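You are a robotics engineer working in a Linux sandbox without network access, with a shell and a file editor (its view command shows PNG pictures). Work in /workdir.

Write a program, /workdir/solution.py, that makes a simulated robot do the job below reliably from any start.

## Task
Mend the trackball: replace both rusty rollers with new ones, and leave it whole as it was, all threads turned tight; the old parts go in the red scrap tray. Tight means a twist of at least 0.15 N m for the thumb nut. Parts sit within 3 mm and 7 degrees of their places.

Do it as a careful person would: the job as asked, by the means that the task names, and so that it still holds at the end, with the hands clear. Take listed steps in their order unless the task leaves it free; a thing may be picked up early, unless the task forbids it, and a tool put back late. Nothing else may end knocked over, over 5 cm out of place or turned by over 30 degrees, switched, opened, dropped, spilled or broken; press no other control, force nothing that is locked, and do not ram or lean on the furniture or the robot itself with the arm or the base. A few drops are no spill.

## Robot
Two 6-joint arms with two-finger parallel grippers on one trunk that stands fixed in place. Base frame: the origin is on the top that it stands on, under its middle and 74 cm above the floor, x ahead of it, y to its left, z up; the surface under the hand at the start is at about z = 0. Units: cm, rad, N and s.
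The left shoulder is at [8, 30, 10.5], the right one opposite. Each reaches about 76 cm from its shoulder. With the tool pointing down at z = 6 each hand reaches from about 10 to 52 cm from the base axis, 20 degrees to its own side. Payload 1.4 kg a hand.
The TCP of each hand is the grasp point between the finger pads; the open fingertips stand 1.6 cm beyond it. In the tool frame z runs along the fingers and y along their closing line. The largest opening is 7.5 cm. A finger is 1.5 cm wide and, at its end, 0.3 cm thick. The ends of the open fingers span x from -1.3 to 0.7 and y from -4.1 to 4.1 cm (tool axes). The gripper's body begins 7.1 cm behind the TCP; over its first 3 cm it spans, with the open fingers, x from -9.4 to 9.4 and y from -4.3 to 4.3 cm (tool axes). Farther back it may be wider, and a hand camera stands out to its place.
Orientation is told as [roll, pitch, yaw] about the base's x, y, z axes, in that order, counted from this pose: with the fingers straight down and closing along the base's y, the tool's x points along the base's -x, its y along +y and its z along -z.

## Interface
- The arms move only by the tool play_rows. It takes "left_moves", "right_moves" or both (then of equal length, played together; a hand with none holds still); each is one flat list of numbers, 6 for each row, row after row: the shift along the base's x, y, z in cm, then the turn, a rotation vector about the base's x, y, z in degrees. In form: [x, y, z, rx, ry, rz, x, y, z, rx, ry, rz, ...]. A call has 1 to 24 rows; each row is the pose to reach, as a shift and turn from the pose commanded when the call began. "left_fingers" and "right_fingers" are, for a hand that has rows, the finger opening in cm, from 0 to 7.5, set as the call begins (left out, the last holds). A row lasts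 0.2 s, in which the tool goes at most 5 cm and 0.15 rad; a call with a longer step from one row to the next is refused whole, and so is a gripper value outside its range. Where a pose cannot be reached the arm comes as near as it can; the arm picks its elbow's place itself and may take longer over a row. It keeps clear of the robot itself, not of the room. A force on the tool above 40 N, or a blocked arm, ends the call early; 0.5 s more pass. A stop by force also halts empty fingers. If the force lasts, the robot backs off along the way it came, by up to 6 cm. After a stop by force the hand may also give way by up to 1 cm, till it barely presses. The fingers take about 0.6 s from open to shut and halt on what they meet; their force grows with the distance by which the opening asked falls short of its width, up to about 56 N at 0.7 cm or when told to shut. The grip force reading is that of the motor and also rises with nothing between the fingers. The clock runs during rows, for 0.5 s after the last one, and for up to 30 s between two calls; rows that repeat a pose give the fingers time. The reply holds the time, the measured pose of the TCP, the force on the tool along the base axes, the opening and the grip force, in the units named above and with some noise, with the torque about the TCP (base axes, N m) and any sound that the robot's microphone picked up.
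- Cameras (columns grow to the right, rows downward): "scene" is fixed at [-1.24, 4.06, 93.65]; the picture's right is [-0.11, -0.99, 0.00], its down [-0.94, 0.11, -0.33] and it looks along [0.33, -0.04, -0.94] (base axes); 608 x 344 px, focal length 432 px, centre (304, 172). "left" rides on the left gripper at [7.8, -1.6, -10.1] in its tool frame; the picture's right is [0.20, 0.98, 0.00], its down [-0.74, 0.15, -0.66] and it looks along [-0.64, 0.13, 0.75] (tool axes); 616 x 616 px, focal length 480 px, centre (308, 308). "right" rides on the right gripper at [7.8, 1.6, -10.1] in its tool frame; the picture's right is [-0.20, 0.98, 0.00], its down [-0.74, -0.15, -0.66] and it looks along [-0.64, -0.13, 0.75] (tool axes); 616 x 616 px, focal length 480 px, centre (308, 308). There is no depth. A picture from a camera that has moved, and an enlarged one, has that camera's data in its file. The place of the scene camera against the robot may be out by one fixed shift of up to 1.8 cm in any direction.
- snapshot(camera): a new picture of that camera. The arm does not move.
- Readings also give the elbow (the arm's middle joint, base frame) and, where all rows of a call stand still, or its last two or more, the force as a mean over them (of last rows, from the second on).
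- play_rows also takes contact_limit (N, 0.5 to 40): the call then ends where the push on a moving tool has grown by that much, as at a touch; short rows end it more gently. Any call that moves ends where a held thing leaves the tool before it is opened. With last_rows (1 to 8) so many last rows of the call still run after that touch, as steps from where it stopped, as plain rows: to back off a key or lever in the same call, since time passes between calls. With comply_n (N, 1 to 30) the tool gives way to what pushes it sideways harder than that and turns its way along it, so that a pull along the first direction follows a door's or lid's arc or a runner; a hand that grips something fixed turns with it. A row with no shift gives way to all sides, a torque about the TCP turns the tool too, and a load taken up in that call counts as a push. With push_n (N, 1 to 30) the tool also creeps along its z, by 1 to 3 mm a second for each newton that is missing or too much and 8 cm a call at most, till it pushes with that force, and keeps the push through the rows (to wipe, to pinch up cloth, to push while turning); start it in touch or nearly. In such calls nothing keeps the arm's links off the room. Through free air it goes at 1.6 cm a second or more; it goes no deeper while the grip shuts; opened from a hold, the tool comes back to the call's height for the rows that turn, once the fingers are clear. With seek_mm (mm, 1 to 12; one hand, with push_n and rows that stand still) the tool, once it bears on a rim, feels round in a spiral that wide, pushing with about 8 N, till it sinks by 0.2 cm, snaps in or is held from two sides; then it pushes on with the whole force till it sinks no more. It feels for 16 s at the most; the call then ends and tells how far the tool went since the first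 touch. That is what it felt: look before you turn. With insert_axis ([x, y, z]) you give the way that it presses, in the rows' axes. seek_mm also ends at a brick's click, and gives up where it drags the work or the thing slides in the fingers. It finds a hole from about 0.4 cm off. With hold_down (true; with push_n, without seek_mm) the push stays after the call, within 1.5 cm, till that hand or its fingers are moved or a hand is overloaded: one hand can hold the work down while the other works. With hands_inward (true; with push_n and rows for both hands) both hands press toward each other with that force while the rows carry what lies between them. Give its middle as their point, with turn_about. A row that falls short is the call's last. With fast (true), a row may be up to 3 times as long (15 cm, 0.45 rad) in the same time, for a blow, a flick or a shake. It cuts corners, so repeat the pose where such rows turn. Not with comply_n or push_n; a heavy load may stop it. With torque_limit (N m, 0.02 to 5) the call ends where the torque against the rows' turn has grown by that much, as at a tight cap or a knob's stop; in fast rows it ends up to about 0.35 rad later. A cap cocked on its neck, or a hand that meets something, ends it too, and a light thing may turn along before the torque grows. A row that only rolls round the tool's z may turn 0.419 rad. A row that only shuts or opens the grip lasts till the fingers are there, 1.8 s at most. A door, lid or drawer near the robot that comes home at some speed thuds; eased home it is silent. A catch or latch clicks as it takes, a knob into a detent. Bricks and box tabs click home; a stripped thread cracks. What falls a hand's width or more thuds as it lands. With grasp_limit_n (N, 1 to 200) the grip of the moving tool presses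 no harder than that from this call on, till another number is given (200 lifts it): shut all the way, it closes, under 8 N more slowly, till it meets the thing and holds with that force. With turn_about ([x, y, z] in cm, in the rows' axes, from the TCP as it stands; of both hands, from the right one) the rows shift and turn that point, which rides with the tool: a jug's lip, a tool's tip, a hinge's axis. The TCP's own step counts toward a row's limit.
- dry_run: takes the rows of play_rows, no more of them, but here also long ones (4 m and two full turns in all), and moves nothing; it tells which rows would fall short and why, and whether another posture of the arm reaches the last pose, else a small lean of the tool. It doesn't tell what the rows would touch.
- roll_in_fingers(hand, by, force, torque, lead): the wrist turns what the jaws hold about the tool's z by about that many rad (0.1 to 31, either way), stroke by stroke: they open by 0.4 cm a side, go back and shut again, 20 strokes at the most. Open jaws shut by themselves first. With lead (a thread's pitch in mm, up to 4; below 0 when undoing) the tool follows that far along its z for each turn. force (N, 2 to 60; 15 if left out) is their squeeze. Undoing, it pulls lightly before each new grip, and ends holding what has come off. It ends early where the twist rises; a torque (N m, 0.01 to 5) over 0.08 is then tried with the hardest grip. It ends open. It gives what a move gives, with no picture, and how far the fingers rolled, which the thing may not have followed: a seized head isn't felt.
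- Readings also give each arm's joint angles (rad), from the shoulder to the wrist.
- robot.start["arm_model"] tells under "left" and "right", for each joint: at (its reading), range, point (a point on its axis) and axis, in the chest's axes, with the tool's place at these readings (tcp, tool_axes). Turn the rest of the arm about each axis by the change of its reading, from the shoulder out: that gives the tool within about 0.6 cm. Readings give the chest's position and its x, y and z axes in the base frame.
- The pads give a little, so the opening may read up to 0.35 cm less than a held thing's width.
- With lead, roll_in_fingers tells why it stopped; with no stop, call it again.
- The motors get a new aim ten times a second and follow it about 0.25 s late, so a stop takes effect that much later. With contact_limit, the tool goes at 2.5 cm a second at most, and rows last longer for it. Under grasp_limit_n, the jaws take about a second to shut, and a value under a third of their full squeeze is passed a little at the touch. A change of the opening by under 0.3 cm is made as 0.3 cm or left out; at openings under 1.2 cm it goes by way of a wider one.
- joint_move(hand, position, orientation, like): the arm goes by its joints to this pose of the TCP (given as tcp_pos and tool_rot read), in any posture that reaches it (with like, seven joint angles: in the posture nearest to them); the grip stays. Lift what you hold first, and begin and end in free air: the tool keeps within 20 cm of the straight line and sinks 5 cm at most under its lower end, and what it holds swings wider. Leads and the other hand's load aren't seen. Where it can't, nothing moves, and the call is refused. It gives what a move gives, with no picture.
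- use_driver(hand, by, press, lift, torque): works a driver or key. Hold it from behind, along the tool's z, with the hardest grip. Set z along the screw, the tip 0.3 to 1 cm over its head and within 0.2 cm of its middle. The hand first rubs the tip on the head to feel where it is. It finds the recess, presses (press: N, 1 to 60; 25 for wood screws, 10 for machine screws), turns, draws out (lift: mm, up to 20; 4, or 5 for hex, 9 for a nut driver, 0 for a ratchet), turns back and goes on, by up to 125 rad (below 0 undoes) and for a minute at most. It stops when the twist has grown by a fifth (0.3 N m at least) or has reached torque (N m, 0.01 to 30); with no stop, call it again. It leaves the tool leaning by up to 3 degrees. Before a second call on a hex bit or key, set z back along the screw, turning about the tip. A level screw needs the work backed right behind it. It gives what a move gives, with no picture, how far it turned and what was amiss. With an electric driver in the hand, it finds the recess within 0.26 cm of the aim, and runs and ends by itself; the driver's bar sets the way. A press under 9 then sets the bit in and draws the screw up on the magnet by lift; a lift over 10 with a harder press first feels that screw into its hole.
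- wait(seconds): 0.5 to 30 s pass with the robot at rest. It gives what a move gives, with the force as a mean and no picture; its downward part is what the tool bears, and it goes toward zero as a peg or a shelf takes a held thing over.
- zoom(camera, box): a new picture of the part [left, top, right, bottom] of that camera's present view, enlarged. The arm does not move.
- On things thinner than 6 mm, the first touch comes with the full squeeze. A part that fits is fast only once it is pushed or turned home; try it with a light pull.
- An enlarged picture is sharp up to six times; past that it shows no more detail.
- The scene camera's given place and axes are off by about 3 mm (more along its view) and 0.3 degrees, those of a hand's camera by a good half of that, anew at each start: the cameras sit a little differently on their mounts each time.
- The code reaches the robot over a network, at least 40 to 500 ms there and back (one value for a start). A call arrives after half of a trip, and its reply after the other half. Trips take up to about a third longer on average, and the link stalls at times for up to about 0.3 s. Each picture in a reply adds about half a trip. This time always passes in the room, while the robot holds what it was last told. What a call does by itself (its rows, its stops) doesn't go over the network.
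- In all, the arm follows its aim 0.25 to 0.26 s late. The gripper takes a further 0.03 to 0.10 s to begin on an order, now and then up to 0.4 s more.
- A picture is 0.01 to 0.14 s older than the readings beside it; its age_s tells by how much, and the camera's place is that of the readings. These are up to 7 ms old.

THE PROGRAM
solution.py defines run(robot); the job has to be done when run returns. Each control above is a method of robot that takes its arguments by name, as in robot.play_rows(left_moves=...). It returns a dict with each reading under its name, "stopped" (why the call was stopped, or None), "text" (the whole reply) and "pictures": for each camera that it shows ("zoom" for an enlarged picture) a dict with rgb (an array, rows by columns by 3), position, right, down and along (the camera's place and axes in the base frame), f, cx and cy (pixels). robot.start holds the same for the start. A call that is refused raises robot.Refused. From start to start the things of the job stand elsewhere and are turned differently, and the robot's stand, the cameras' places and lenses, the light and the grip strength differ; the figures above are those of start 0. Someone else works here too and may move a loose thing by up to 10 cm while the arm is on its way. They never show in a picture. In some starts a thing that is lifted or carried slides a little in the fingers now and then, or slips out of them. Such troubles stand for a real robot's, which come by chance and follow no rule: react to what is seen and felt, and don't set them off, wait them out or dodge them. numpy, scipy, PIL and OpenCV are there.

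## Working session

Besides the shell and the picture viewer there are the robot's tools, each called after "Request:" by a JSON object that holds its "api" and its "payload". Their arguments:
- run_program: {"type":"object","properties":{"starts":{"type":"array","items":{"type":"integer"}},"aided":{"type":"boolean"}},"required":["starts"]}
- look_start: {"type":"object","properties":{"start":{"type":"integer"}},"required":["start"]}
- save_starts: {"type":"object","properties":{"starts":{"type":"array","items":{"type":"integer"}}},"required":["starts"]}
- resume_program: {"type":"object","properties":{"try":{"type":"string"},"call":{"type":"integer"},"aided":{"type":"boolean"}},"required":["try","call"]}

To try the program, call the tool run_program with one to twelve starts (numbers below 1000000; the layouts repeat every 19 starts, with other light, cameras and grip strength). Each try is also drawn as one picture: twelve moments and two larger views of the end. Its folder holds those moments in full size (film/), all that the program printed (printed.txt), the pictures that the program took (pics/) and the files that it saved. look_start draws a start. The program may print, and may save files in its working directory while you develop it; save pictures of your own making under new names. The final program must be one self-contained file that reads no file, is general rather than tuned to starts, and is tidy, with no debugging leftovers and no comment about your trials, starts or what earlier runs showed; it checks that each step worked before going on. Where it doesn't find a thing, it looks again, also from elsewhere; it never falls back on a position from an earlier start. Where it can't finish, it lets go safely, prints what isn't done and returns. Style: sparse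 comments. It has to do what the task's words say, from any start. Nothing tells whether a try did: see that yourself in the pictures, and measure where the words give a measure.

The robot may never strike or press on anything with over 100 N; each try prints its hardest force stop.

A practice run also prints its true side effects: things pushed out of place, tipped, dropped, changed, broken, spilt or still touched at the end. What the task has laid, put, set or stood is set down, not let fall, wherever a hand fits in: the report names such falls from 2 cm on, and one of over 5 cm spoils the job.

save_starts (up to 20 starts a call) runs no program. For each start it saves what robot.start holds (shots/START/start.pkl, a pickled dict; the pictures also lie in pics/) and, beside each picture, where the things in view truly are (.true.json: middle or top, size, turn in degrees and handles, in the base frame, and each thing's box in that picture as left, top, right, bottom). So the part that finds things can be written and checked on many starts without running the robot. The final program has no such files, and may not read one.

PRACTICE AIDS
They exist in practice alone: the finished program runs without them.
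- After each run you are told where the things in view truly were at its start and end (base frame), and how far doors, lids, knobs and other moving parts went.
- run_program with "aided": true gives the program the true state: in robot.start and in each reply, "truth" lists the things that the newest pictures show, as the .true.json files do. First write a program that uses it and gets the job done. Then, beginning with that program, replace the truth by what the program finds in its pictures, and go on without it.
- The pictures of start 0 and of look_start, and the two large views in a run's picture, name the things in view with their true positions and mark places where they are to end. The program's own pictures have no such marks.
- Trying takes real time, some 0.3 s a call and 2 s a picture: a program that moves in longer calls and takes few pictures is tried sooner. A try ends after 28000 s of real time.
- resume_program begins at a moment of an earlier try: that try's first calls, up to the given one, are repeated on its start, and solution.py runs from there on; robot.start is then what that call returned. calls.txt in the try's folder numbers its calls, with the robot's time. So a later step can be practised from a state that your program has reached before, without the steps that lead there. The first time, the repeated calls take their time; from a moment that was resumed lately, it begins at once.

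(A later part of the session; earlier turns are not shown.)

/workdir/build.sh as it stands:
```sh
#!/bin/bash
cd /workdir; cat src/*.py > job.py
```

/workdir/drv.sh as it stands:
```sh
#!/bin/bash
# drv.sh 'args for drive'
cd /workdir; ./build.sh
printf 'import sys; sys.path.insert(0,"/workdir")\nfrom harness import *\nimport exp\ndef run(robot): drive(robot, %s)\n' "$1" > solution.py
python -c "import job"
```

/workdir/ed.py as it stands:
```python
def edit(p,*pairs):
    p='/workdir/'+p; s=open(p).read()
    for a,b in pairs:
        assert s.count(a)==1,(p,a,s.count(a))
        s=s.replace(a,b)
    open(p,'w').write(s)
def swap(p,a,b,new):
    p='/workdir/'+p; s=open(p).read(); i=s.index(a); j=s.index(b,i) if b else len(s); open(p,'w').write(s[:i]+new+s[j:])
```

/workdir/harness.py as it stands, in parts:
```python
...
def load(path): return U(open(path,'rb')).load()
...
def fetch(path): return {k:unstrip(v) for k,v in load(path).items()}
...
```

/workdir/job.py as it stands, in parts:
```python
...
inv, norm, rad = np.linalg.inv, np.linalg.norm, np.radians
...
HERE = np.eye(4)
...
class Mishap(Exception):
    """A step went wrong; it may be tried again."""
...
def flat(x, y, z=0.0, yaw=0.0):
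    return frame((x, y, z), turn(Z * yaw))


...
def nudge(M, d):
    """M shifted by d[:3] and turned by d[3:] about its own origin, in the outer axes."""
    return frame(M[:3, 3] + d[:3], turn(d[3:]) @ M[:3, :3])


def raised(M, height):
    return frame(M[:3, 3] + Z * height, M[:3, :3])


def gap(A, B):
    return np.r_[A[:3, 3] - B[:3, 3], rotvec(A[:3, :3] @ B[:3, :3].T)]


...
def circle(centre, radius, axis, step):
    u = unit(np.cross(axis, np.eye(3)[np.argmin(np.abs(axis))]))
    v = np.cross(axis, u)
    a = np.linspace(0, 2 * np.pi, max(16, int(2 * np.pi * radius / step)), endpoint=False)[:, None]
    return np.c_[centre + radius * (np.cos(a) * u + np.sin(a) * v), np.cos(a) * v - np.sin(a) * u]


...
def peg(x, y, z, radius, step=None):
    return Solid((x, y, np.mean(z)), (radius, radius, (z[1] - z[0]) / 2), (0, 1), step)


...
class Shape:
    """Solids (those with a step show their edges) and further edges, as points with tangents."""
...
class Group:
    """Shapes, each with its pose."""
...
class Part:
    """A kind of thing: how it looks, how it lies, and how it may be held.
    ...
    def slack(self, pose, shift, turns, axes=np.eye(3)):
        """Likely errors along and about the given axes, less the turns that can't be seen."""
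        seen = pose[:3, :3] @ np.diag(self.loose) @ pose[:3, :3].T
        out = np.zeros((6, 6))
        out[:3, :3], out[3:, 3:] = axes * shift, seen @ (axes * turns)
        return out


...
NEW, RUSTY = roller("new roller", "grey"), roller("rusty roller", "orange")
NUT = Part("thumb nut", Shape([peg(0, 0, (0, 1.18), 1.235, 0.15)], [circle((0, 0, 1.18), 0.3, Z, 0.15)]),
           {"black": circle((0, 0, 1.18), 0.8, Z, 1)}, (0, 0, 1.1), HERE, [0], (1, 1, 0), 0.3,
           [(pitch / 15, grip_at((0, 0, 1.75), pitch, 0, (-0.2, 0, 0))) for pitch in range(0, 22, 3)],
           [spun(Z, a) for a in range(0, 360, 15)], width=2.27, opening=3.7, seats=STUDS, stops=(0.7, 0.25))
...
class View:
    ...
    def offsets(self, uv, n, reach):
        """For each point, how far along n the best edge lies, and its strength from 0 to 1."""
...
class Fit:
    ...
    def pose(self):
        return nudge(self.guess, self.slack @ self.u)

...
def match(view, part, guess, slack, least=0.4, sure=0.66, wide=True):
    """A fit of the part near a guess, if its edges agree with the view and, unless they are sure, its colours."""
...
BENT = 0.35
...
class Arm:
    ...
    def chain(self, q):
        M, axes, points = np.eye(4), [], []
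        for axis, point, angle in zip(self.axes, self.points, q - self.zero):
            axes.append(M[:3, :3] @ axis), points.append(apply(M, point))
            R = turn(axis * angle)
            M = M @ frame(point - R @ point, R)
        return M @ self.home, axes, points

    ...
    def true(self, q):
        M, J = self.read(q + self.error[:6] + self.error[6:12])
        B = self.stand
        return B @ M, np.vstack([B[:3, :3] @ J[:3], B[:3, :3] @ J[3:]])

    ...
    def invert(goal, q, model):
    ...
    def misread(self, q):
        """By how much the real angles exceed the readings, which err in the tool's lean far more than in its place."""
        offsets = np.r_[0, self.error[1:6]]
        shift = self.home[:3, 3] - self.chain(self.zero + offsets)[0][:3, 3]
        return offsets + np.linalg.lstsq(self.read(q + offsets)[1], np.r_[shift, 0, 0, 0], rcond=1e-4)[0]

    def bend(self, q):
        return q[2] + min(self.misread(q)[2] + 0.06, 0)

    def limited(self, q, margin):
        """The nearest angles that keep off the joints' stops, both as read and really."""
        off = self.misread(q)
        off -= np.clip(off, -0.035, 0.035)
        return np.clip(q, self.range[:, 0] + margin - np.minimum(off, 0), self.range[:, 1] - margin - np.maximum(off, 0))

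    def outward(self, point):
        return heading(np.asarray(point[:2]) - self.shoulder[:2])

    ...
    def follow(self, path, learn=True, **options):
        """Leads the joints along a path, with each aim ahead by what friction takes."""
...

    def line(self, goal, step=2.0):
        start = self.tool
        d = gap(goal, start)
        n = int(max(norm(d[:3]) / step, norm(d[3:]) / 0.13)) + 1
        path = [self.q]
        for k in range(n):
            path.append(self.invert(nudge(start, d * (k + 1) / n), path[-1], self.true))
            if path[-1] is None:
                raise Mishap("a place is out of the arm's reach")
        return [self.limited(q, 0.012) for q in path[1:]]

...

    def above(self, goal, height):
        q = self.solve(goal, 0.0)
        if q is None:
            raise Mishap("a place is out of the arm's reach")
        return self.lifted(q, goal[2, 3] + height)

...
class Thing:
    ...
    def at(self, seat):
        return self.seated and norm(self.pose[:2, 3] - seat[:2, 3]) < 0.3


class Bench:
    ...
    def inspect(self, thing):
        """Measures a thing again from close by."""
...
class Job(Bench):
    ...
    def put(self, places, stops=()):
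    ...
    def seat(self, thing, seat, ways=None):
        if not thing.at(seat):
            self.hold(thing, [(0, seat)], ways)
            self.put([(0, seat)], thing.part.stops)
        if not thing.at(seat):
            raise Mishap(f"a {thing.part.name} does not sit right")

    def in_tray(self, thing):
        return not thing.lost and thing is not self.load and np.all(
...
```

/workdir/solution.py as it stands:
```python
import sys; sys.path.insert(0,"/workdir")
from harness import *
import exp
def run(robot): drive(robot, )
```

```bash
cd /workdir; grep -B16 -A7 "MISHAP Mishap: a cover" runs/033_start76/trace.txt | cut -c1-170; echo; grep -B5 -A4 "MISHAP Mishap: the hand" runs/033_start76/trace.txt | cut -c1-170; echo; grep -B22 -A8 "MISHAP" runs/033_start85/trace.txt | grep -v settle | cut -c1-150
```

```text
#433   locate cover 0.73/0.45 [0.01 -0.00 -0.01 0.0 -0.1 0.1] (0.02 16.25 -2.66 y0)  case - ar 0.76/81[0.04 -0.03 0.02 -0.0 -0.1 -0.0]
#436    settle z5.34 [0.00 0.04 -0.16] -> [0.02 0.03 0.04 -0.1 -0.1 0.2] n2 F[0.0, -0.1, -0.7] T[0.0, 0.06, 0.0] w2.42 g0
#437    grip (0, 200) (0.11 20.86 5.29 y0 l0) F[-1.9, 0.8, -0.8] T[-0.02, -0.01, 0.0] w0.94 g56
#440   load cover 0.68/0.30 [0.03 -0.02 0.02 -0.4 -0.4 0.2] (0.08 16.31 2.45 y0) w0.94 case - ar 0.67/122[0.09 -0.06 0.07 -0.1 -0.3 0.0]
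#441   travel left (0.15 4.86 12.60 y-0 l1) 4.2s
#442   load cover 0.71/0.30 [0.03 -0.01 0.01 0.1 0.3 -0.0] (-0.10 0.32 4.63 y0) w0.94 case - ar 0.78/112[-0.01 0.06 0.03 0.1 -0.0 -0.0]
#450    settle z11.14 [-0.02 -0.13 0.35] -> [-0.05 -0.02 0.17 -0.0 -0.2 -0.1] n7 F[-1.0, 1.3, -1.7] T[0.11, 0.03, 0.03] w0.94 g56
#451   load cover 0.69/0.30 [-0.01 -0.01 -0.01 0.1 -0.1 0.0] (0.03 0.07 3.07 y0) w0.94 case - ar 0.77/110[0.01 0.03 0.04 0.0 -0.1 -0.0]
#459    settle z9.33 [-0.03 -0.06 0.19] -> [-0.05 0.06 0.03 0.5 0.0 -0.3] n7 F[-2.1, 2.1, -0.5] T[0.06, -0.1, 0.03] w0.94 g56
#460   load cover 0.76/0.30 [0.02 -0.00 0.01 -0.0 0.2 0.1] (0.03 -0.08 1.40 y0) w0.94 case - ar 0.75/120[0.02 0.02 0.01 0.1 -0.1 -0.1]
#470    settle z9.04 [-0.09 -0.13 0.06] -> [-0.04 -0.03 0.16 0.3 -0.4 -0.1] n9 F[-1.3, 1.3, -1.8] T[0.08, 0.01, 0.01] w0.94 g57
#471   load cover 0.77/0.30 [0.00 -0.00 -0.00 0.0 -0.0 0.0] (-0.04 0.00 0.91 y0) w0.94 case - ar 0.76/108[0.00 0.01 -0.02 0.0 0.0 -0.0]
#472    settle z8.54 [0.00 -0.02 0.03] -> [0.00 -0.02 0.03 0.1 -0.1 -0.1] n0 F[4.9, -2.7, 0.6] T[0.05, 0.08, -0.02] w0.94 g56
#473   load cover 0.78/0.30 [0.00 -0.00 -0.00 0.0 0.0 -0.0] (-0.07 0.07 0.51 y0) w0.94 case - ar 0.78/102[-0.01 -0.01 -0.04 0.0 0.0 -0.0]
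#475    grip (2.4,) (0.19 4.68 7.90 y0 l0) F[2.7, -1.8, 1.4] T[0.03, 0.05, -0.01] w2.42 g0
#477   locate cover 0.70/0.53 [0.03 0.16 -0.20 0.5 0.1 -0.1] (0.03 0.16 -0.20 y-0)  case 0.54/58[0.07 0.01 -0.12 0.1 0.1 0.1] ar 0.80/95[-0.00 -0.00 0.03 0.1 -0.1 -0.1]
#477 MISHAP Mishap: a cover does not sit right
#477 RECOVER {'keep': True}
#478    grip (3.62,) (0.18 4.73 10.33 y0 l0) F[3.8, -1.5, 1.4] T[0.04, 0.03, 0.0] w3.63 g0
#480   travel left (0.34 4.88 12.21 y0 l3) 1.8s
#481   locate cover 0.68/0.58 [-0.01 -0.09 0.20 -0.4 -0.1 0.2] (0.00 0.00 0.00 y0) seated case 0.68/241[-0.03 -0.05 0.01 0.1 -0.0 0.0]
#482    settle z9.98 [0.06 -0.01 0.03] -> [0.06 -0.01 0.03 0.1 -0.2 -0.1] n0 F[6.3, -2.4, 1.3] T[0.03, 0.03, -0.06] w2.42 g0
#483   locate cover 0.73/0.50 [0.04 0.01 0.01 0.1 -0.1 0.3] (0.00 0.00 0.00 y0) seated case 0.72/205[-0.02 -0.00 -0.01 0.0 0.0 -0.1]
#486    settle z8.48 [0.08 -0.05 0.14] -> [0.00 0.02 0.20 0.5 -0.2 -0.0] n2 F[1.4, -1.4, 0.4] T[0.1, 0.0, 0.05] w2.42 g0

#684    grip (0, 30) (8.16 -13.98 3.50 y30 l9) F[-8.9, -4.5, -0.7] T[0.06, -0.02, 0.07] w2.34 g26
#687   load thumb nut 0.51/0.67 [-0.04 0.01 0.12 0.5 1.2 -0.1] (8.43 -13.91 4.01 y30) w2.34 case - ar -
#688   travel right (6.98 -3.55 11.42 y136 l11) 5.2s
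#689   load thumb nut 0.59/0.67 [-0.01 -0.00 0.01 -0.0 0.1 0.0] (7.02 -3.58 9.19 y136) w2.34 case 0.56/439[0.00 -0.10 0.01 -0.1 0.0 -0.1] ar 0.74/239[0.01 -0.00 -0.02 0.0
#700    settle z9.78 [-0.30 -0.17 0.02] -> [-0.18 -0.04 -0.79 -0.9 0.5 0.1] n10 F[6.9, 6.2, 3.8] T[-0.06, 0.03, 0.02] w2.34 g26
#700 MISHAP Mishap: the hand was stopped on its way down
#700 RECOVER {'keep': True}
#701   load thumb nut 0.56/0.67 [-0.01 0.00 -0.00 -0.1 -0.3 0.0] (4.96 -4.91 8.30 y136) w2.34 case 0.53/484[-0.11 0.02 -0.01 -0.2 -0.0 0.1] ar 0.73/221[0.01 0.01 -0.03 0.
#703   travel right (6.56 -3.78 11.72 y136 l10) 2.5s
#704   load thumb nut 0.61/0.68 [-0.00 0.00 0.01 -0.1 0.1 0.0] (6.55 -3.76 9.47 y136) w2.34 case 0.55/489[-0.04 -0.05 -0.02 -0.1 0.1 0.0] ar 0.71/228[0.02 -0.02 0.02 0.0 

#306   locate new roller 0.70/1.00 [-0.00 0.01 -0.01 -0.0 0.0 0.0] (-6.50 -17.15 2.37 y47)  case 0.71/102[0.00 0.05 0.05 0.1 -0.1 0.0] ar 0.65/292[-0.
#308   locate new roller 0.73/1.00 [0.00 0.00 -0.02 -0.1 0.1 -0.0] (-6.50 -17.15 2.36 y47)  case - ar 0.66/291[0.01 -0.01 0.01 -0.0 0.0 -0.1]
#313    grip (0, 30) (-6.74 -17.40 3.24 y47 l4) F[3.0, 2.5, 0.5] T[-0.06, 0.04, 0.01] w1.32 g20
#316   load new roller 0.80/0.57 [-0.02 -0.02 -0.00 -0.1 -0.3 -0.4] (-6.53 -17.08 4.78 y48) w1.29 case 0.69/145[-0.03 0.04 0.03 0.1 -0.0 0.1] ar 0.64/
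#318   travel right (3.18 -0.44 6.59 y90 l9) 7.4s
#319   load new roller 0.72/0.57 [0.00 -0.00 0.01 0.0 -0.0 0.1] (3.16 0.01 5.62 y90) w1.29 case 0.62/519[0.06 -0.07 -0.08 -0.1 -0.0 -0.1] ar 0.53/60[-
#324   load new roller 0.75/0.58 [-0.00 -0.00 0.00 0.0 0.0 0.1] (3.21 0.10 4.54 y90) w1.29 case 0.61/457[-0.04 0.00 -0.01 -0.1 -0.0 0.1] ar -
#330   load new roller 0.76/0.58 [-0.01 -0.00 0.01 0.0 -0.6 0.1] (3.21 0.06 4.19 y90) w1.29 case 0.61/446[-0.06 0.03 -0.02 -0.0 0.0 0.0] ar -
#333   load new roller 0.76/0.57 [0.00 -0.00 0.00 0.0 0.1 0.0] (3.20 0.08 3.79 y90) w1.29 case 0.62/423[-0.03 0.05 0.05 0.1 -0.1 0.1] ar -
#335    grip (2.8,) (3.39 -0.42 4.47 y90 l10) F[2.9, 4.6, 2.0] T[-0.04, 0.02, 0.0] w2.79 g0
#337   locate new roller 0.73/1.00 [-0.11 0.04 -0.02 0.1 -0.0 0.1] (3.35 0.00 3.60 y90) seated case 0.73/240[0.04 -0.00 -0.02 0.1 0.0 0.1]
#337 CHECKPOINT 13 t=464
#337 STEP 13 fitting the new rollers
#338   travel right (-6.12 -40.80 15.16 y3 l3) 5.1s
#339   travel left (-15.03 6.82 9.96 y-55 l4) 4.6s
#340   locate new roller 0.60/0.99 [-0.07 0.07 0.18 0.2 -0.5 0.5] (-13.37 4.36 2.03 y21)  case 0.72/281[-0.01 0.08 0.00 0.0 -0.0 -0.0] ar 0.58/206[-0.
#340 MISHAP Mishap: no hand can get at a new roller
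#340 RECOVER {'keep': True}
#342   travel left (-13.73 4.37 7.27 y21 l3) 5.2s
#343   locate new roller 0.68/1.00 [-0.12 0.06 0.15 -0.8 2.6 -2.5] (-13.49 4.42 2.18 y18)  case 0.61/284[-0.08 -0.07 0.02 -0.1 -0.0 -0.2] ar 0.72/93[-
#345   locate new roller 0.67/1.00 [-0.03 0.00 0.03 -0.1 0.2 -0.0] (-13.51 4.42 2.21 y18)  case 0.63/121[0.02 0.01 0.03 -0.0 -0.1 0.0] ar 0.66/86[0.01
#349   locate new roller 0.67/1.00 [-0.03 -0.01 0.00 -0.0 0.0 -0.0] (-13.54 4.41 2.21 y18)  case 0.66/53[0.02 0.01 0.02 -0.0 -0.0 0.0] ar 0.69/76[-0.0
```

```bash
cd /workdir; grep -H -B2 "held thing left" runs/*/trace.txt | grep -v "^--" | cut -c1-130 | grep -v "!!" | tail -30; python - <<'E'
from ed import *
edit('src/d_arm.py',
("""        offsets = np.r_[0, self.error[1:6]]
        shift = self.home[:3, 3] - self.chain(self.zero + offsets)[0][:3, 3]
""","""        offsets = self.error[:6]
        shift = self.home[:3, 3] - self.chain(self.zero + np.r_[0, 0, 0, offsets[3:]])[0][:3, 3]
"""))
swap('src/d_arm.py',"    def line(self, goal, step=2.0):","    def above(",'''    def leant(self, M, q, margin):
        """Angles near q that bring the tool to a pose, leant outward as far as the arm needs it."""
        across, lean = flat(0, 0, 0, self.outward(M[:3, 3]))[:3, 1], 0.0
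        while lean < 1.2:
            found = self.invert(nudge(M, np.r_[0, 0, 0, -lean * across]), q, self.true)
            if found is None or self.bend(found) < min(BENT, self.bend(q) - 0.01):
                lean += 0.04
                continue
            allowed = self.limited(found, margin)
            if found[3] - allowed[3] < 0.003:
                return allowed
            lean += 0.4 * (found[3] - allowed[3])
        raise Mishap("a place is out of the arm's reach")

    def line(self, goal, step=2.0):
        start = self.tool
        d = gap(goal, start)
        n = int(max(norm(d[:3]) / step, norm(d[3:]) / 0.13)) + 1
        path = [self.q]
        for k in range(n):
            path.append(self.leant(nudge(start, d * (k + 1) / n), path[-1], 0.012))
        return path[1:]

    def slide(self, goal, step=2.0, **options):
        return self.follow(self.line(goal, step), **options)

    def lifted(self, q, height):
        """The same posture with the tool at least so high."""
        M = self.true(q)[0]
        return self.leant(raised(M, max(height - M[2, 3], 0)), q, 0.02)

''')
edit('src/b_models.py',
("""NUT = Part("thumb nut", Shape([peg(0, 0, (0, 1.18), 1.235, 0.15)], [circle((0, 0, 1.18), 0.3, Z, 0.15)]),
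           {"black": circle((0, 0, 1.18), 0.8, Z, 1)}, (0, 0, 1.1), HERE, [0], (1, 1, 0), 0.3,
""","""NUT = Part("thumb nut", Shape([peg(0, 0, (0.32, 1.2), 1.228, 0.15), peg(0, 0, (0, 0.32), 0.68, 0.15)],
                              [circle((0, 0, z), 0.32, Z, 0.15) for z in (0, 1.2)]),
           {"black": circle((0, 0, 1.2), 0.8, Z, 1)}, (0, 0, 1.1), HERE, [0], (1, 1, 0), 0.3,
"""))
edit('src/f_job.py',
("""            self.put([(0, seat)], thing.part.stops)
        if not thing.at(seat):
""","""            self.put([(0, seat)], thing.part.stops)
        if not thing.at(seat):
            self.inspect(thing)
        if not thing.at(seat):
"""))
E
./build.sh; cat > t16.py <<'E'
from harness import *
from job import *
import glob
for n in (592,594,598,600,625,633,703,706,716,1146,1158):
    d=fetch('runs/033_start83/k%04d_load.pkl'%n); v=d['view']; v.screens=Group([]); M=d['items'][0][1]
    tool=v.pose@inv(load('runs/033_start83/cp_17.pkl')[1][1].arms[0].lens)
    g=tool@NUT.holds[0][1]
    sl=NUT.slack(g,(0.1,0.04,0.1),(0.015,0.03,0.015),tool[:3,:3])
    a=match(v,NUT,g,sl,0.3,0.48,wide=False); b=match(v,NUT,g,4*sl,0.3,0.55)
    f=lambda x: x and '%.2f '%x.quality+str((inv(tool)@x.pose)[:3,3])+str((inv(tool)@x.pose)[:2,2]*57)
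    print(n,'old',(inv(tool)@M)[:3,3],(inv(tool)@M)[:2,2]*57,'|',f(a),'|',f(b))
E
python t16.py
```

```text
runs/012_start3/trace.txt-#164   gauge 0.570 -> 0.565 sight 0.55/345 [-0.03 0.01 -0.02 0.1 0.1 0.0]
runs/019_start3/trace.txt-#524    grip (0, 9) (-5.10 4.90 7.92 y67 l0) F[-0.6, 0.6, 1.3] T[0.07, 0.14, 0.0] w2.45 g2
runs/019_start3/trace.txt-#525    wind -1.26 [0.18 -0.08 0.03 -0.0 -0.4 0.2] F[-4.9, 3.9, 0.1] T[-0.06, 0.01, 0.12] w2.20 g10
runs/019_start3/trace.txt-#533    grip (0, 9) (-4.92 5.31 8.13 y67 l0) F[1.3, -0.8, -0.8] T[0.05, -0.09, 0.0] w2.40 g0
runs/019_start3/trace.txt-#534    wind -1.25 [0.83 -0.08 0.16 -0.5 -1.7 0.9] F[-3.3, 3.5, 0.5] T[-0.04, 0.03, 0.11] w2.10 g7
runs/019_start3/trace.txt-#539    grip (0, 9) (-5.05 5.09 8.14 y67 l1) F[1.1, -2.2, 0.0] T[0.01, -0.09, 0.04] w2.35 g8
runs/019_start3/trace.txt-#540    wind -1.25 [0.70 -0.12 0.15 -0.6 -1.4 0.7] F[0.2, 1.4, -0.3] T[0.06, 0.01, 0.08] w2.25 g5
runs/021_start42/trace.txt-#696    grip (0, 30) (-5.38 5.28 8.10 y-44 l0) F[-3.5, 3.4, 0.5] T[-0.1, -0.01, -0.01] w2.22 g24
runs/021_start42/trace.txt-#699   load thumb nut 0.61/0.54 [-0.14 -0.14 0.14 -0.3 4.9 -0.0] (-4.39 4.69 8.07 y-44) w2.20 case 0.37
runs/028_start75/trace.txt-#291    grip (0, 30) (-0.43 3.29 4.38 y0 l10) F[-5.3, -8.5, -0.2] T[0.04, -0.03, -0.06] w1.32 g21
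runs/028_start75/trace.txt-#294   load rusty roller 0.71/0.57 [-0.04 -0.02 0.05 -0.0 -0.2 -0.3] (0.04 3.20 5.93 y0) w1.29 case 0.6
runs/029_start58/trace.txt-#302    grip (0, 30) (-9.55 -26.94 3.32 y33 l3) F[-3.9, -2.8, 0.2] T[0.03, -0.06, -0.05] w1.29 g21
runs/029_start58/trace.txt-#305   load new roller 0.81/0.58 [0.07 0.01 -0.02 -0.0 0.1 -0.0] (-9.22 -26.74 5.02 y34) w1.27 case - a
runs/033_start78/trace.txt-#273    grip (0, 30) (-0.37 3.30 4.34 y-0 l6) F[5.6, 7.9, 1.9] T[-0.04, 0.05, 0.02] w1.30 g27
runs/033_start78/trace.txt-#276   load rusty roller 0.74/0.59 [0.01 0.00 0.01 0.0 -0.1 0.1] (-0.01 3.33 6.07 y-0) w1.30 case 0.64/
592 old [-0.09 -0.03  2.2 ] [0.78 0.34] | None | 0.79 [ 0.13 -0.06  1.96][-1.17  0.13]
594 old [-0.28  0.02  2.38] [2.71 0.84] | 0.31 [-0.26  0.01  1.7 ][-0.37  0.08] | 0.81 [ 0.14 -0.06  1.95][-1.31 -0.11]
598 old [-0.44  0.03  2.59] [4.56 1.13] | None | 0.78 [ 0.12 -0.06  1.97][-0.9  -0.14]
600 old [-0.44  0.02  2.6 ] [4.77 1.08] | None | 0.74 [ 0.11 -0.06  1.98][-0.7  -0.07]
625 old [-0.43 -0.    2.21] [-5.23  1.4 ] | 0.72 [-0.12 -0.03  1.84][ 0.24 -0.2 ] | 0.76 [-0.11 -0.06  1.85][-0.2   0.36]
633 old [-0.45  0.    2.24] [-5.48  1.48] | 0.66 [-0.12 -0.03  1.85][-0.23 -0.19] | 0.74 [-0.09 -0.07  1.84][-1.04  0.13]
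703 old [-0.33  0.01  2.46] [-5.36  0.97] | None | 0.82 [ 0.16 -0.05  1.9 ][-8.47 -0.16]
706 old [-0.46  0.06  2.61] [-5.34  2.15] | None | 0.83 [ 0.15 -0.05  1.91][-8.55 -0.09]
716 old [-0.46  0.06  2.62] [-5.34  2.22] | None | 0.81 [ 0.15 -0.05  1.91][-8.47 -0.21]
1146 old [-0.2  -0.01  1.69] [-0.81 -0.24] | 0.73 [-0.23 -0.03  1.73][ 0.01 -0.21] | 0.77 [-0.18 -0.05  1.67][-0.34 -0.24]
1158 old [-0.24 -0.04  1.73] [-1.18 -0.15] | 0.74 [-0.23 -0.02  1.73][-0.57 -0.14] | 0.81 [-0.14 -0.06  1.63][-1.63 -0.15]
```

```bash
cd /workdir; ./drv.sh ""; rm -rf runs/00* runs/01* runs/02[0-7]*
```

```text
(no output)
```

Request:
{"api": "run_program", "payload": {"starts": [83,76,86,87,88,89,90,91,92,93,94]}}

```text
start 83: the program ran to its end; ended at 1154 s after 726 calls; force stops 0; side effects: none; picture: runs/034_start83/film.png
truly, at the start (base frame, cm): new roller middle [18.7, 6.8, 2.4], turned 152.0 degrees; new roller middle [21.2, 14.5, 2.4], turned 106.0 degrees; ball middle [31.3, 7.6, 4.9], turned -90.0 degrees; trackball cover middle [31.3, 7.6, 5.7], turned -90.0 degrees; thumb nut middle [26.3, 12.6, 6.9], turned -90.0 degrees; thumb nut middle [36.3, 2.6, 6.9], turned -90.0 degrees; red scrap tray top [39.8, -15.4, 1.8], turned 90.0 degrees; scrap tray middle [39.8, -15.4, 2.7], turned -90.0 degrees; trackball base middle [31.3, 7.6, 4.2], turned -90.0 degrees; trackball project board middle [31.3, 7.6, 1.6], turned -90.0 degrees; trackball leaflet middle [57.2, 6.4, 13.3], turned -89.0 degrees; patch lead middle [20.5, 57.5, 0.3]; phono plug middle [29.8, 62.3, 0.6], turned -90.0 degrees; phono plug middle [29.8, 66.5, 0.6], turned -90.0 degrees; patch lead middle [20.5, 64.4, 0.3]
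truly, at the end (base frame, cm): new roller middle [34.6, 6.8, 3.6], turned -90.0 degrees; ball middle [31.3, 7.6, 4.9], turned -92.0 degrees; trackball cover middle [31.3, 7.5, 5.7], turned -91.0 degrees; thumb nut middle [26.4, 12.6, 6.9], turned 96.0 degrees; thumb nut middle [36.3, 2.5, 6.9], turned 22.0 degrees; rusty roller middle [39.7, -18.8, 2.9], turned -179.0 degrees; rusty roller middle [39.9, -12.7, 2.9], turned -179.0 degrees; red scrap tray top [39.8, -15.4, 1.8], turned 90.0 degrees; monitor plug middle [30.1, 59.5, 0.6], turned -90.0 degrees; scrap tray middle [39.8, -15.4, 2.7], turned -90.0 degrees; trackball base middle [31.3, 7.6, 4.2], turned -91.0 degrees; trackball project board middle [31.3, 7.6, 1.6], turned -90.0 degrees
end step 19 calls 726 sim 1154 wall 1857 cpu 91

start 76: the program ran to its end; ended at 1260 s after 826 calls; force stops 0; side effects: none; picture: runs/034_start76/film.png
truly, at the start (base frame, cm): new roller middle [26.2, 14.1, 2.4], turned 5.0 degrees; new roller middle [34.4, -24.6, 2.4], turned -56.0 degrees; ball middle [36.3, 2.6, 4.9], turned -90.0 degrees; trackball cover middle [36.3, 2.6, 5.7], turned -90.0 degrees; thumb nut middle [31.3, 7.6, 6.9], turned -90.0 degrees; thumb nut middle [41.3, -2.4, 6.9], turned -90.0 degrees; red scrap tray top [22.2, -24.5, 1.8], turned 132.0 degrees; scrap tray middle [22.2, -24.5, 2.7], turned -48.0 degrees; trackball base middle [36.3, 2.6, 4.2], turned -90.0 degrees; trackball project board middle [36.3, 2.6, 1.6], turned -90.0 degrees; trackball leaflet middle [61.3, 2.6, 13.3], turned -90.0 degrees
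truly, at the end (base frame, cm): new roller middle [35.7, 5.9, 3.6], turned 179.0 degrees; ball middle [36.3, 2.6, 4.9], turned -90.0 degrees; trackball cover middle [36.3, 2.6, 5.7], turned -91.0 degrees; thumb nut middle [31.4, 7.7, 6.9], turned 157.0 degrees; thumb nut middle [41.2, -2.5, 6.9], turned 63.0 degrees; rusty roller middle [24.1, -26.8, 2.9], turned -139.0 degrees; rusty roller middle [23.0, -23.5, 2.9], turned -140.0 degrees; red scrap tray top [22.2, -24.5, 1.8], turned 132.0 degrees; scrap tray middle [22.2, -24.5, 2.7], turned -48.0 degrees; trackball base middle [36.3, 2.6, 4.2], turned -91.0 degrees; trackball project board middle [36.3, 2.6, 1.6], turned -90.0 degrees
#407 Mishap: the hand was stopped on its way down
#526 Mishap: no hand can get at a thumb nut
end step 19 calls 826 sim 1260 wall 2119 cpu 100

start 86: the program ran to its end; ended at 1046 s after 755 calls; force stops 0; side effects: none; picture: runs/034_start86/film.png
truly, at the start (base frame, cm): new roller middle [22.5, 6.1, 2.3], turned -23.0 degrees; new roller middle [16.0, -12.2, 1.1], turned -127.0 degrees; ball middle [36.3, 7.6, 4.9], turned -90.0 degrees; trackball cover middle [36.3, 7.6, 5.7], turned -90.0 degrees; thumb nut middle [31.3, 12.6, 6.9], turned -90.0 degrees; thumb nut middle [41.3, 2.6, 6.9], turned -90.0 degrees; red scrap tray top [44.8, -15.4, 1.8], turned 90.0 degrees; scrap tray middle [44.8, -15.4, 2.7], turned -90.0 degrees; trackball base middle [36.3, 7.6, 4.2], turned -90.0 degrees; trackball project board middle [36.3, 7.6, 1.6], turned -90.0 degrees; trackball leaflet middle [61.3, 7.6, 13.3], turned -90.0 degrees; patch lead middle [25.5, 57.5, 0.3]; phono plug middle [34.8, 66.5, 0.6], turned -90.0 degrees; patch lead middle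 [25.5, 64.4, 0.3]
truly, at the end (base frame, cm): ball middle [36.3, 7.6, 4.9], turned -45.0 degrees; trackball cover middle [36.3, 7.6, 5.7], turned -90.0 degrees; thumb nut middle [31.3, 12.6, 6.9], turned 71.0 degrees; thumb nut middle [41.3, 2.5, 6.9], turned 12.0 degrees; rusty roller middle [44.7, -18.3, 2.9], turned 179.0 degrees; rusty roller middle [44.7, -12.9, 2.9], turned -179.0 degrees; red scrap tray top [44.8, -15.4, 1.8], turned 90.0 degrees; scrap tray middle [44.8, -15.4, 2.7], turned -90.0 degrees; trackball base middle [36.3, 7.6, 4.2], turned -90.0 degrees; trackball project board middle [36.3, 7.6, 1.6], turned -90.0 degrees
end step 19 calls 755 sim 1046 wall 1960 cpu 86

start 87: the program ran to its end; ended at 1320 s after 763 calls; force stops 0; side effects: none; picture: runs/034_start87/film.png
truly, at the start (base frame, cm): new roller middle [30.8, 9.2, 2.4], turned 80.0 degrees; new roller middle [20.1, -15.6, 1.8], turned 132.0 degrees; ball middle [36.3, -2.4, 4.9], turned -90.0 degrees; trackball cover middle [36.3, -2.4, 5.7], turned -90.0 degrees; thumb nut middle [31.3, 2.6, 6.9], turned -90.0 degrees; thumb nut middle [41.3, -7.4, 6.9], turned -90.0 degrees; red scrap tray top [44.8, -25.4, 1.8], turned 90.0 degrees; scrap tray middle [44.8, -25.4, 2.7], turned -90.0 degrees; patch lead middle [25.5, 47.5, 0.3]; trackball base middle [36.3, -2.4, 4.2], turned -90.0 degrees; phono plug middle [34.8, 56.5, 0.6], turned -90.0 degrees; trackball project board middle [36.3, -2.4, 1.6], turned -90.0 degrees; patch lead middle [25.5, 54.4, 0.3]; trackball leaflet middle [62.4, 0.1, 13.3], turned -90.0 degrees
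truly, at the end (base frame, cm): new roller middle [35.5, 1.0, 3.6], turned 180.0 degrees; ball middle [36.3, -2.4, 4.9], turned -89.0 degrees; trackball cover middle [36.3, -2.3, 5.7], turned -91.0 degrees; thumb nut middle [31.3, 2.6, 6.9], turned 105.0 degrees; thumb nut middle [41.2, -7.4, 6.9], turned 97.0 degrees; rusty roller middle [44.9, -28.7, 2.9], turned -179.0 degrees; rusty roller middle [44.8, -22.3, 2.9], turned 178.0 degrees; red scrap tray top [44.8, -25.4, 1.8], turned 90.0 degrees; patch lead middle [25.5, 47.5, 0.3]; scrap tray middle [44.8, -25.4, 2.7], turned -90.0 degrees; trackball base middle [36.3, -2.4, 4.2], turned -90.0 degrees; trackball project board middle [36.3, -2.4, 1.6], turned -90.0 degrees
#389 Mishap: a new roller does not sit right
end step 19 calls 763 sim 1320 wall 2143 cpu 92

start 88: the program ran to its end; ended at 1108 s after 854 calls; force stops 0; side effects: none; picture: runs/034_start88/film.png
truly, at the start (base frame, cm): new roller middle [20.1, -13.6, 1.8], turned -136.0 degrees; new roller middle [30.4, -27.1, 2.4], turned 155.0 degrees; ball middle [36.3, 2.6, 4.9], turned -90.0 degrees; trackball cover middle [36.3, 2.6, 5.7], turned -90.0 degrees; thumb nut middle [31.3, 7.6, 6.9], turned -90.0 degrees; thumb nut middle [41.3, -2.4, 6.9], turned -90.0 degrees; red scrap tray top [42.1, -15.5, 1.8], turned -80.0 degrees; scrap tray middle [42.1, -15.5, 2.7], turned 100.0 degrees; trackball base middle [36.3, 2.6, 4.2], turned -90.0 degrees; trackball project board middle [36.3, 2.6, 1.6], turned -90.0 degrees; trackball leaflet middle [61.3, 2.6, 13.3], turned -90.0 degrees
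truly, at the end (base frame, cm): new roller middle [35.6, 5.9, 3.6], turned 180.0 degrees; new roller middle [39.7, 1.8, 3.6], turned -90.0 degrees; ball middle [36.4, 2.6, 4.9], turned -93.0 degrees; trackball cover middle [36.3, 2.6, 5.7], turned -90.0 degrees; thumb nut middle [31.4, 7.6, 6.9], turned 115.0 degrees; thumb nut middle [41.3, -2.5, 6.9], turned 88.0 degrees; rusty roller middle [42.5, -18.4, 2.9], turned -170.0 degrees; rusty roller middle [41.7, -13.0, 2.9], turned -169.0 degrees; red scrap tray top [42.1, -15.5, 1.8], turned -80.0 degrees; scrap tray middle [42.1, -15.5, 2.7], turned 100.0 degrees; trackball base middle [36.3, 2.6, 4.2], turned -90.0 degrees; trackball project board middle [36.3, 2.6, 1.6], turned -90.0 degrees
#666 Mishap: the hand was stopped on its way down
#671 Mishap: the hand was stopped on its way down
#676 Mishap: the hand was stopped on its way down
#681 Mishap: the hand was stopped on its way down
#686 Mishap: the hand was stopped on its way down
#691 Mishap: the hand was stopped on its way down
end step 19 calls 854 sim 1108 wall 1920 cpu 98

start 89: the program ran to its end; ended at 1031 s after 755 calls; force stops 0; side effects: none; picture: runs/034_start89/film.png
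truly, at the start (base frame, cm): new roller middle [19.4, -7.4, 1.7], turned -138.0 degrees; new roller middle [24.2, -17.9, 2.4], turned -14.0 degrees; ball middle [36.3, 7.6, 4.9], turned -90.0 degrees; trackball cover middle [36.3, 7.6, 5.7], turned -90.0 degrees; thumb nut middle [31.3, 12.6, 6.9], turned -90.0 degrees; thumb nut middle [41.3, 2.6, 6.9], turned -90.0 degrees; red scrap tray top [44.8, -15.4, 1.8], turned 90.0 degrees; scrap tray middle [44.8, -15.4, 2.7], turned -90.0 degrees; trackball base middle [36.3, 7.6, 4.2], turned -90.0 degrees; trackball project board middle [36.3, 7.6, 1.6], turned -90.0 degrees; monitor plug middle [35.1, 55.3, 0.6], turned -90.0 degrees; trackball leaflet middle [61.3, 7.6, 13.3], turned -90.0 degrees; monitor plug middle [35.1, 59.5, 0.6], turned -90.0 degrees; patch lead middle [25.5, 57.5, 0.3]; phono plug middle [34.8, 62.3, 0.6], turned -90.0 degrees; phono plug middle [34.8, 66.5, 0.6], turned -90.0 degrees
truly, at the end (base frame, cm): new roller middle [39.6, 6.9, 3.6], turned -90.0 degrees; ball middle [36.3, 7.6, 4.9], turned -47.0 degrees; trackball cover middle [36.3, 7.5, 5.7], turned -91.0 degrees; thumb nut middle [31.3, 12.6, 6.9], turned 30.0 degrees; thumb nut middle [41.2, 2.6, 6.9], turned 49.0 degrees; rusty roller middle [44.7, -18.3, 2.9], turned 179.0 degrees; rusty roller middle [44.8, -12.8, 2.9], turned -178.0 degrees; red scrap tray top [44.8, -15.4, 1.8], turned 90.0 degrees; patch lead middle [25.5, 57.5, 0.3]; patch lead middle [25.5, 64.4, 0.3]; scrap tray middle [44.8, -15.4, 2.7], turned -90.0 degrees; phono plug middle [34.8, 66.5, 0.6], turned -90.0 degrees; trackball base middle [36.3, 7.6, 4.2], turned -90.0 degrees; trackball project board middle [36.3, 7.6, 1.6], turned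 -90.0 degrees
end step 19 calls 755 sim 1031 wall 1838 cpu 93

start 90: the program ran to its end; ended at 1127 s after 830 calls; force stops 0; side effects: none; picture: runs/034_start90/film.png
truly, at the start (base frame, cm): new roller middle [22.1, -14.0, 2.4], turned -101.0 degrees; new roller middle [31.3, -8.2, 2.4], turned 51.0 degrees; ball middle [36.3, 7.6, 4.9], turned -90.0 degrees; trackball cover middle [36.3, 7.6, 5.7], turned -90.0 degrees; thumb nut middle [31.3, 12.6, 6.9], turned -90.0 degrees; thumb nut middle [41.3, 2.6, 6.9], turned -90.0 degrees; red scrap tray top [44.8, -15.4, 1.8], turned 90.0 degrees; scrap tray middle [44.8, -15.4, 2.7], turned -90.0 degrees; trackball base middle [36.3, 7.6, 4.2], turned -90.0 degrees; trackball project board middle [36.3, 7.6, 1.6], turned -90.0 degrees; trackball leaflet middle [62.1, 5.2, 13.3], turned -89.0 degrees
truly, at the end (base frame, cm): new roller middle [39.6, 6.9, 3.6], turned -91.0 degrees; ball middle [36.3, 7.7, 4.9], turned -103.0 degrees; trackball cover middle [36.3, 7.6, 5.7], turned -91.0 degrees; thumb nut middle [41.2, 2.6, 6.9], turned -51.0 degrees; rusty roller middle [44.7, -17.9, 2.9], turned 177.0 degrees; rusty roller middle [44.9, -12.7, 2.9], turned -179.0 degrees; red scrap tray top [44.8, -15.4, 1.8], turned 90.0 degrees; scrap tray middle [44.8, -15.4, 2.7], turned -90.0 degrees; trackball base middle [36.3, 7.6, 4.2], turned -90.0 degrees; trackball project board middle [36.3, 7.6, 1.6], turned -90.0 degrees
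end step 19 calls 830 sim 1126 wall 2056 cpu 91

start 91: the program ran to its end; ended at 1347 s after 727 calls; force stops 0; side effects: none; picture: runs/034_start91/film.png
truly, at the start (base frame, cm): new roller middle [32.9, 18.6, 2.4], turned -33.0 degrees; new roller middle [11.6, 8.2, 1.1], turned -146.0 degrees; ball middle [31.3, 7.6, 4.9], turned -90.0 degrees; trackball cover middle [31.3, 7.6, 5.7], turned -90.0 degrees; thumb nut middle [26.3, 12.6, 6.9], turned -90.0 degrees; thumb nut middle [36.3, 2.6, 6.9], turned -90.0 degrees; red scrap tray top [39.8, -15.4, 1.8], turned 90.0 degrees; scrap tray middle [39.8, -15.4, 2.7], turned -90.0 degrees; trackball base middle [31.3, 7.6, 4.2], turned -90.0 degrees; trackball project board middle [31.3, 7.6, 1.6], turned -90.0 degrees; trackball leaflet middle [56.9, 8.9, 13.3], turned -90.0 degrees; monitor plug middle [30.1, 59.5, 0.6], turned -90.0 degrees; patch lead middle [20.5, 57.5, 0.3]
truly, at the end (base frame, cm): new roller middle [30.7, 11.0, 3.6], turned -180.0 degrees; new roller middle [34.6, 6.9, 3.6], turned -90.0 degrees; ball middle [31.3, 7.7, 4.9], turned -86.0 degrees; trackball cover middle [31.4, 7.7, 5.7], turned -90.0 degrees; thumb nut middle [26.3, 12.6, 6.9], turned 61.0 degrees; thumb nut middle [36.3, 2.6, 6.9], turned 62.0 degrees; rusty roller middle [39.7, -18.5, 2.9], turned 180.0 degrees; rusty roller middle [37.6, -12.8, 2.9], turned -92.0 degrees; red scrap tray top [39.8, -15.4, 1.8], turned 90.0 degrees; monitor plug middle [30.1, 55.3, 0.6], turned -90.0 degrees; scrap tray middle [39.8, -15.4, 2.7], turned -90.0 degrees; trackball base middle [31.3, 7.6, 4.2], turned -90.0 degrees; trackball project board middle [31.3, 7.6, 1.6], turned -90.0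 degrees; trackball leaflet middle [56.9, 8.9, 13.3], turned -90.0 degrees
end step 19 calls 727 sim 1347 wall 2143 cpu 95

start 92: the program ran to its end; ended at 1163 s after 809 calls; force stops 0; side effects: none; picture: runs/034_start92/film.png
truly, at the start (base frame, cm): new roller middle [19.8, -6.8, 1.8], turned 150.0 degrees; new roller middle [32.2, -28.9, 2.4], turned -41.0 degrees; ball middle [36.3, -2.4, 4.9], turned -90.0 degrees; trackball cover middle [36.3, -2.4, 5.7], turned -90.0 degrees; thumb nut middle [31.3, 2.6, 6.9], turned -90.0 degrees; thumb nut middle [41.3, -7.4, 6.9], turned -90.0 degrees; red scrap tray top [43.9, -24.8, 1.8], turned -77.0 degrees; scrap tray middle [43.9, -24.8, 2.7], turned 103.0 degrees; trackball base middle [36.3, -2.4, 4.2], turned -90.0 degrees; trackball project board middle [36.3, -2.4, 1.6], turned -90.0 degrees; trackball leaflet middle [62.2, -2.0, 13.3], turned -90.0 degrees
truly, at the end (base frame, cm): new roller middle [39.7, -3.2, 3.6], turned -91.0 degrees; new roller middle [35.7, 0.9, 3.6], turned 179.0 degrees; ball middle [36.4, -2.4, 4.9], turned -98.0 degrees; trackball cover middle [36.4, -2.4, 5.7], turned -91.0 degrees; thumb nut middle [31.4, 2.6, 6.9], turned 107.0 degrees; thumb nut middle [41.3, -7.5, 6.9], turned 92.0 degrees; rusty roller middle [43.4, -22.4, 2.9], turned -166.0 degrees; rusty roller middle [44.4, -27.5, 2.9], turned -169.0 degrees; red scrap tray top [43.9, -24.8, 1.8], turned -77.0 degrees; scrap tray middle [43.9, -24.8, 2.7], turned 103.0 degrees; trackball base middle [36.3, -2.4, 4.2], turned -91.0 degrees; trackball project board middle [36.3, -2.4, 1.6], turned -90.0 degrees
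end step 19 calls 809 sim 1162 wall 2144 cpu 100

start 93: the program ran to its end; ended at 1140 s after 756 calls; force stops 0; side effects: none; picture: runs/034_start93/film.png
truly, at the start (base frame, cm): new roller middle [24.7, 2.1, 2.4], turned 42.0 degrees; new roller middle [40.7, -1.6, 2.4], turned 180.0 degrees; ball middle [36.3, 7.6, 4.9], turned -90.0 degrees; trackball cover middle [36.3, 7.6, 5.7], turned -90.0 degrees; thumb nut middle [31.3, 12.6, 6.9], turned -90.0 degrees; thumb nut middle [41.3, 2.6, 6.9], turned -90.0 degrees; red scrap tray top [44.8, -15.4, 1.8], turned 90.0 degrees; scrap tray middle [44.8, -15.4, 2.7], turned -90.0 degrees; trackball base middle [36.3, 7.6, 4.2], turned -90.0 degrees; trackball project board middle [36.3, 7.6, 1.6], turned -90.0 degrees; trackball leaflet middle [61.3, 7.6, 13.3], turned -90.0 degrees; patch lead middle [25.5, 64.4, 0.3]
truly, at the end (base frame, cm): new roller middle [39.6, 6.9, 3.6], turned -90.0 degrees; ball middle [36.3, 7.7, 4.9], turned -89.0 degrees; trackball cover middle [36.3, 7.7, 5.7], turned -91.0 degrees; thumb nut middle [31.3, 12.7, 6.9], turned 71.0 degrees; thumb nut middle [41.2, 2.6, 6.9], turned 52.0 degrees; rusty roller middle [44.8, -18.7, 2.9], turned 180.0 degrees; rusty roller middle [44.7, -12.8, 2.9], turned -180.0 degrees; red scrap tray top [44.8, -15.4, 1.8], turned 90.0 degrees; patch lead middle [25.5, 57.5, 0.3]; patch lead middle [25.5, 64.4, 0.3]; scrap tray middle [44.8, -15.4, 2.7], turned -90.0 degrees; phono plug middle [34.8, 66.5, 0.6], turned -90.0 degrees; trackball base middle [36.3, 7.7, 4.2], turned -90.0 degrees; trackball project board middle [36.3, 7.6, 1.6], turned -90.0 degrees
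end step 19 calls 756 sim 1140 wall 1977 cpu 92

start 94: the program ran to its end; ended at 1184 s after 785 calls; force stops 0; side effects: none; picture: runs/034_start94/film.png
truly, at the start (base frame, cm): new roller middle [17.6, 7.0, 2.2], turned 168.0 degrees; new roller middle [32.4, -3.0, 2.4], turned -4.0 degrees; ball middle [31.3, 7.6, 4.9], turned -90.0 degrees; trackball cover middle [31.3, 7.6, 5.7], turned -90.0 degrees; thumb nut middle [26.3, 12.6, 6.9], turned -90.0 degrees; thumb nut middle [36.3, 2.6, 6.9], turned -90.0 degrees; red scrap tray top [29.8, -21.6, 1.8], turned 179.0 degrees; scrap tray middle [29.8, -21.6, 2.7], turned -1.0 degrees; trackball base middle [31.3, 7.6, 4.2], turned -90.0 degrees; trackball project board middle [31.3, 7.6, 1.6], turned -90.0 degrees; trackball leaflet middle [56.7, 9.8, 13.3], turned -91.0 degrees; monitor plug middle [30.1, 55.3, 0.6], turned -90.0 degrees; monitor plug middle [30.1, 59.5, 0.6], turned -90.0 degrees; patch lead middle [20.5, 57.5, 0.3]; phono plug middle [29.8, 62.3, 0.6], turned -90.0 degrees; phono plug middle [29.8, 66.5, 0.6], turned -90.0 degrees
truly, at the end (base frame, cm): new roller middle [34.7, 6.9, 3.6], turned -90.0 degrees; ball middle [31.4, 7.7, 4.9], turned -88.0 degrees; trackball cover middle [31.4, 7.7, 5.7], turned -90.0 degrees; thumb nut middle [26.4, 12.6, 6.9], turned 70.0 degrees; thumb nut middle [36.3, 2.6, 6.9], turned 11.0 degrees; rusty roller middle [32.8, -23.1, 2.9], turned 178.0 degrees; rusty roller middle [26.7, -20.3, 2.9], turned 180.0 degrees; red scrap tray top [29.8, -21.6, 1.8], turned 179.0 degrees; scrap tray middle [29.8, -21.6, 2.7], turned -1.0 degrees; patch lead middle [20.5, 57.5, 0.3]; phono plug middle [29.8, 62.3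, 0.6], turned -90.0 degrees; patch lead middle [20.5, 64.4, 0.3]; phono plug middle [29.8, 66.5, 0.6], turned -90.0 degrees; trackball base middle [31.4, 7.6, 4.2], turned -90.0 degrees; trackball project board middle [31.3, 7.6, 1.6], turned -90.0 degrees; trackball leaflet middle [56.7, 9.8, 13.3], turned -91.0 degrees
end step 19 calls 785 sim 1184 wall 2128 cpu 93
```

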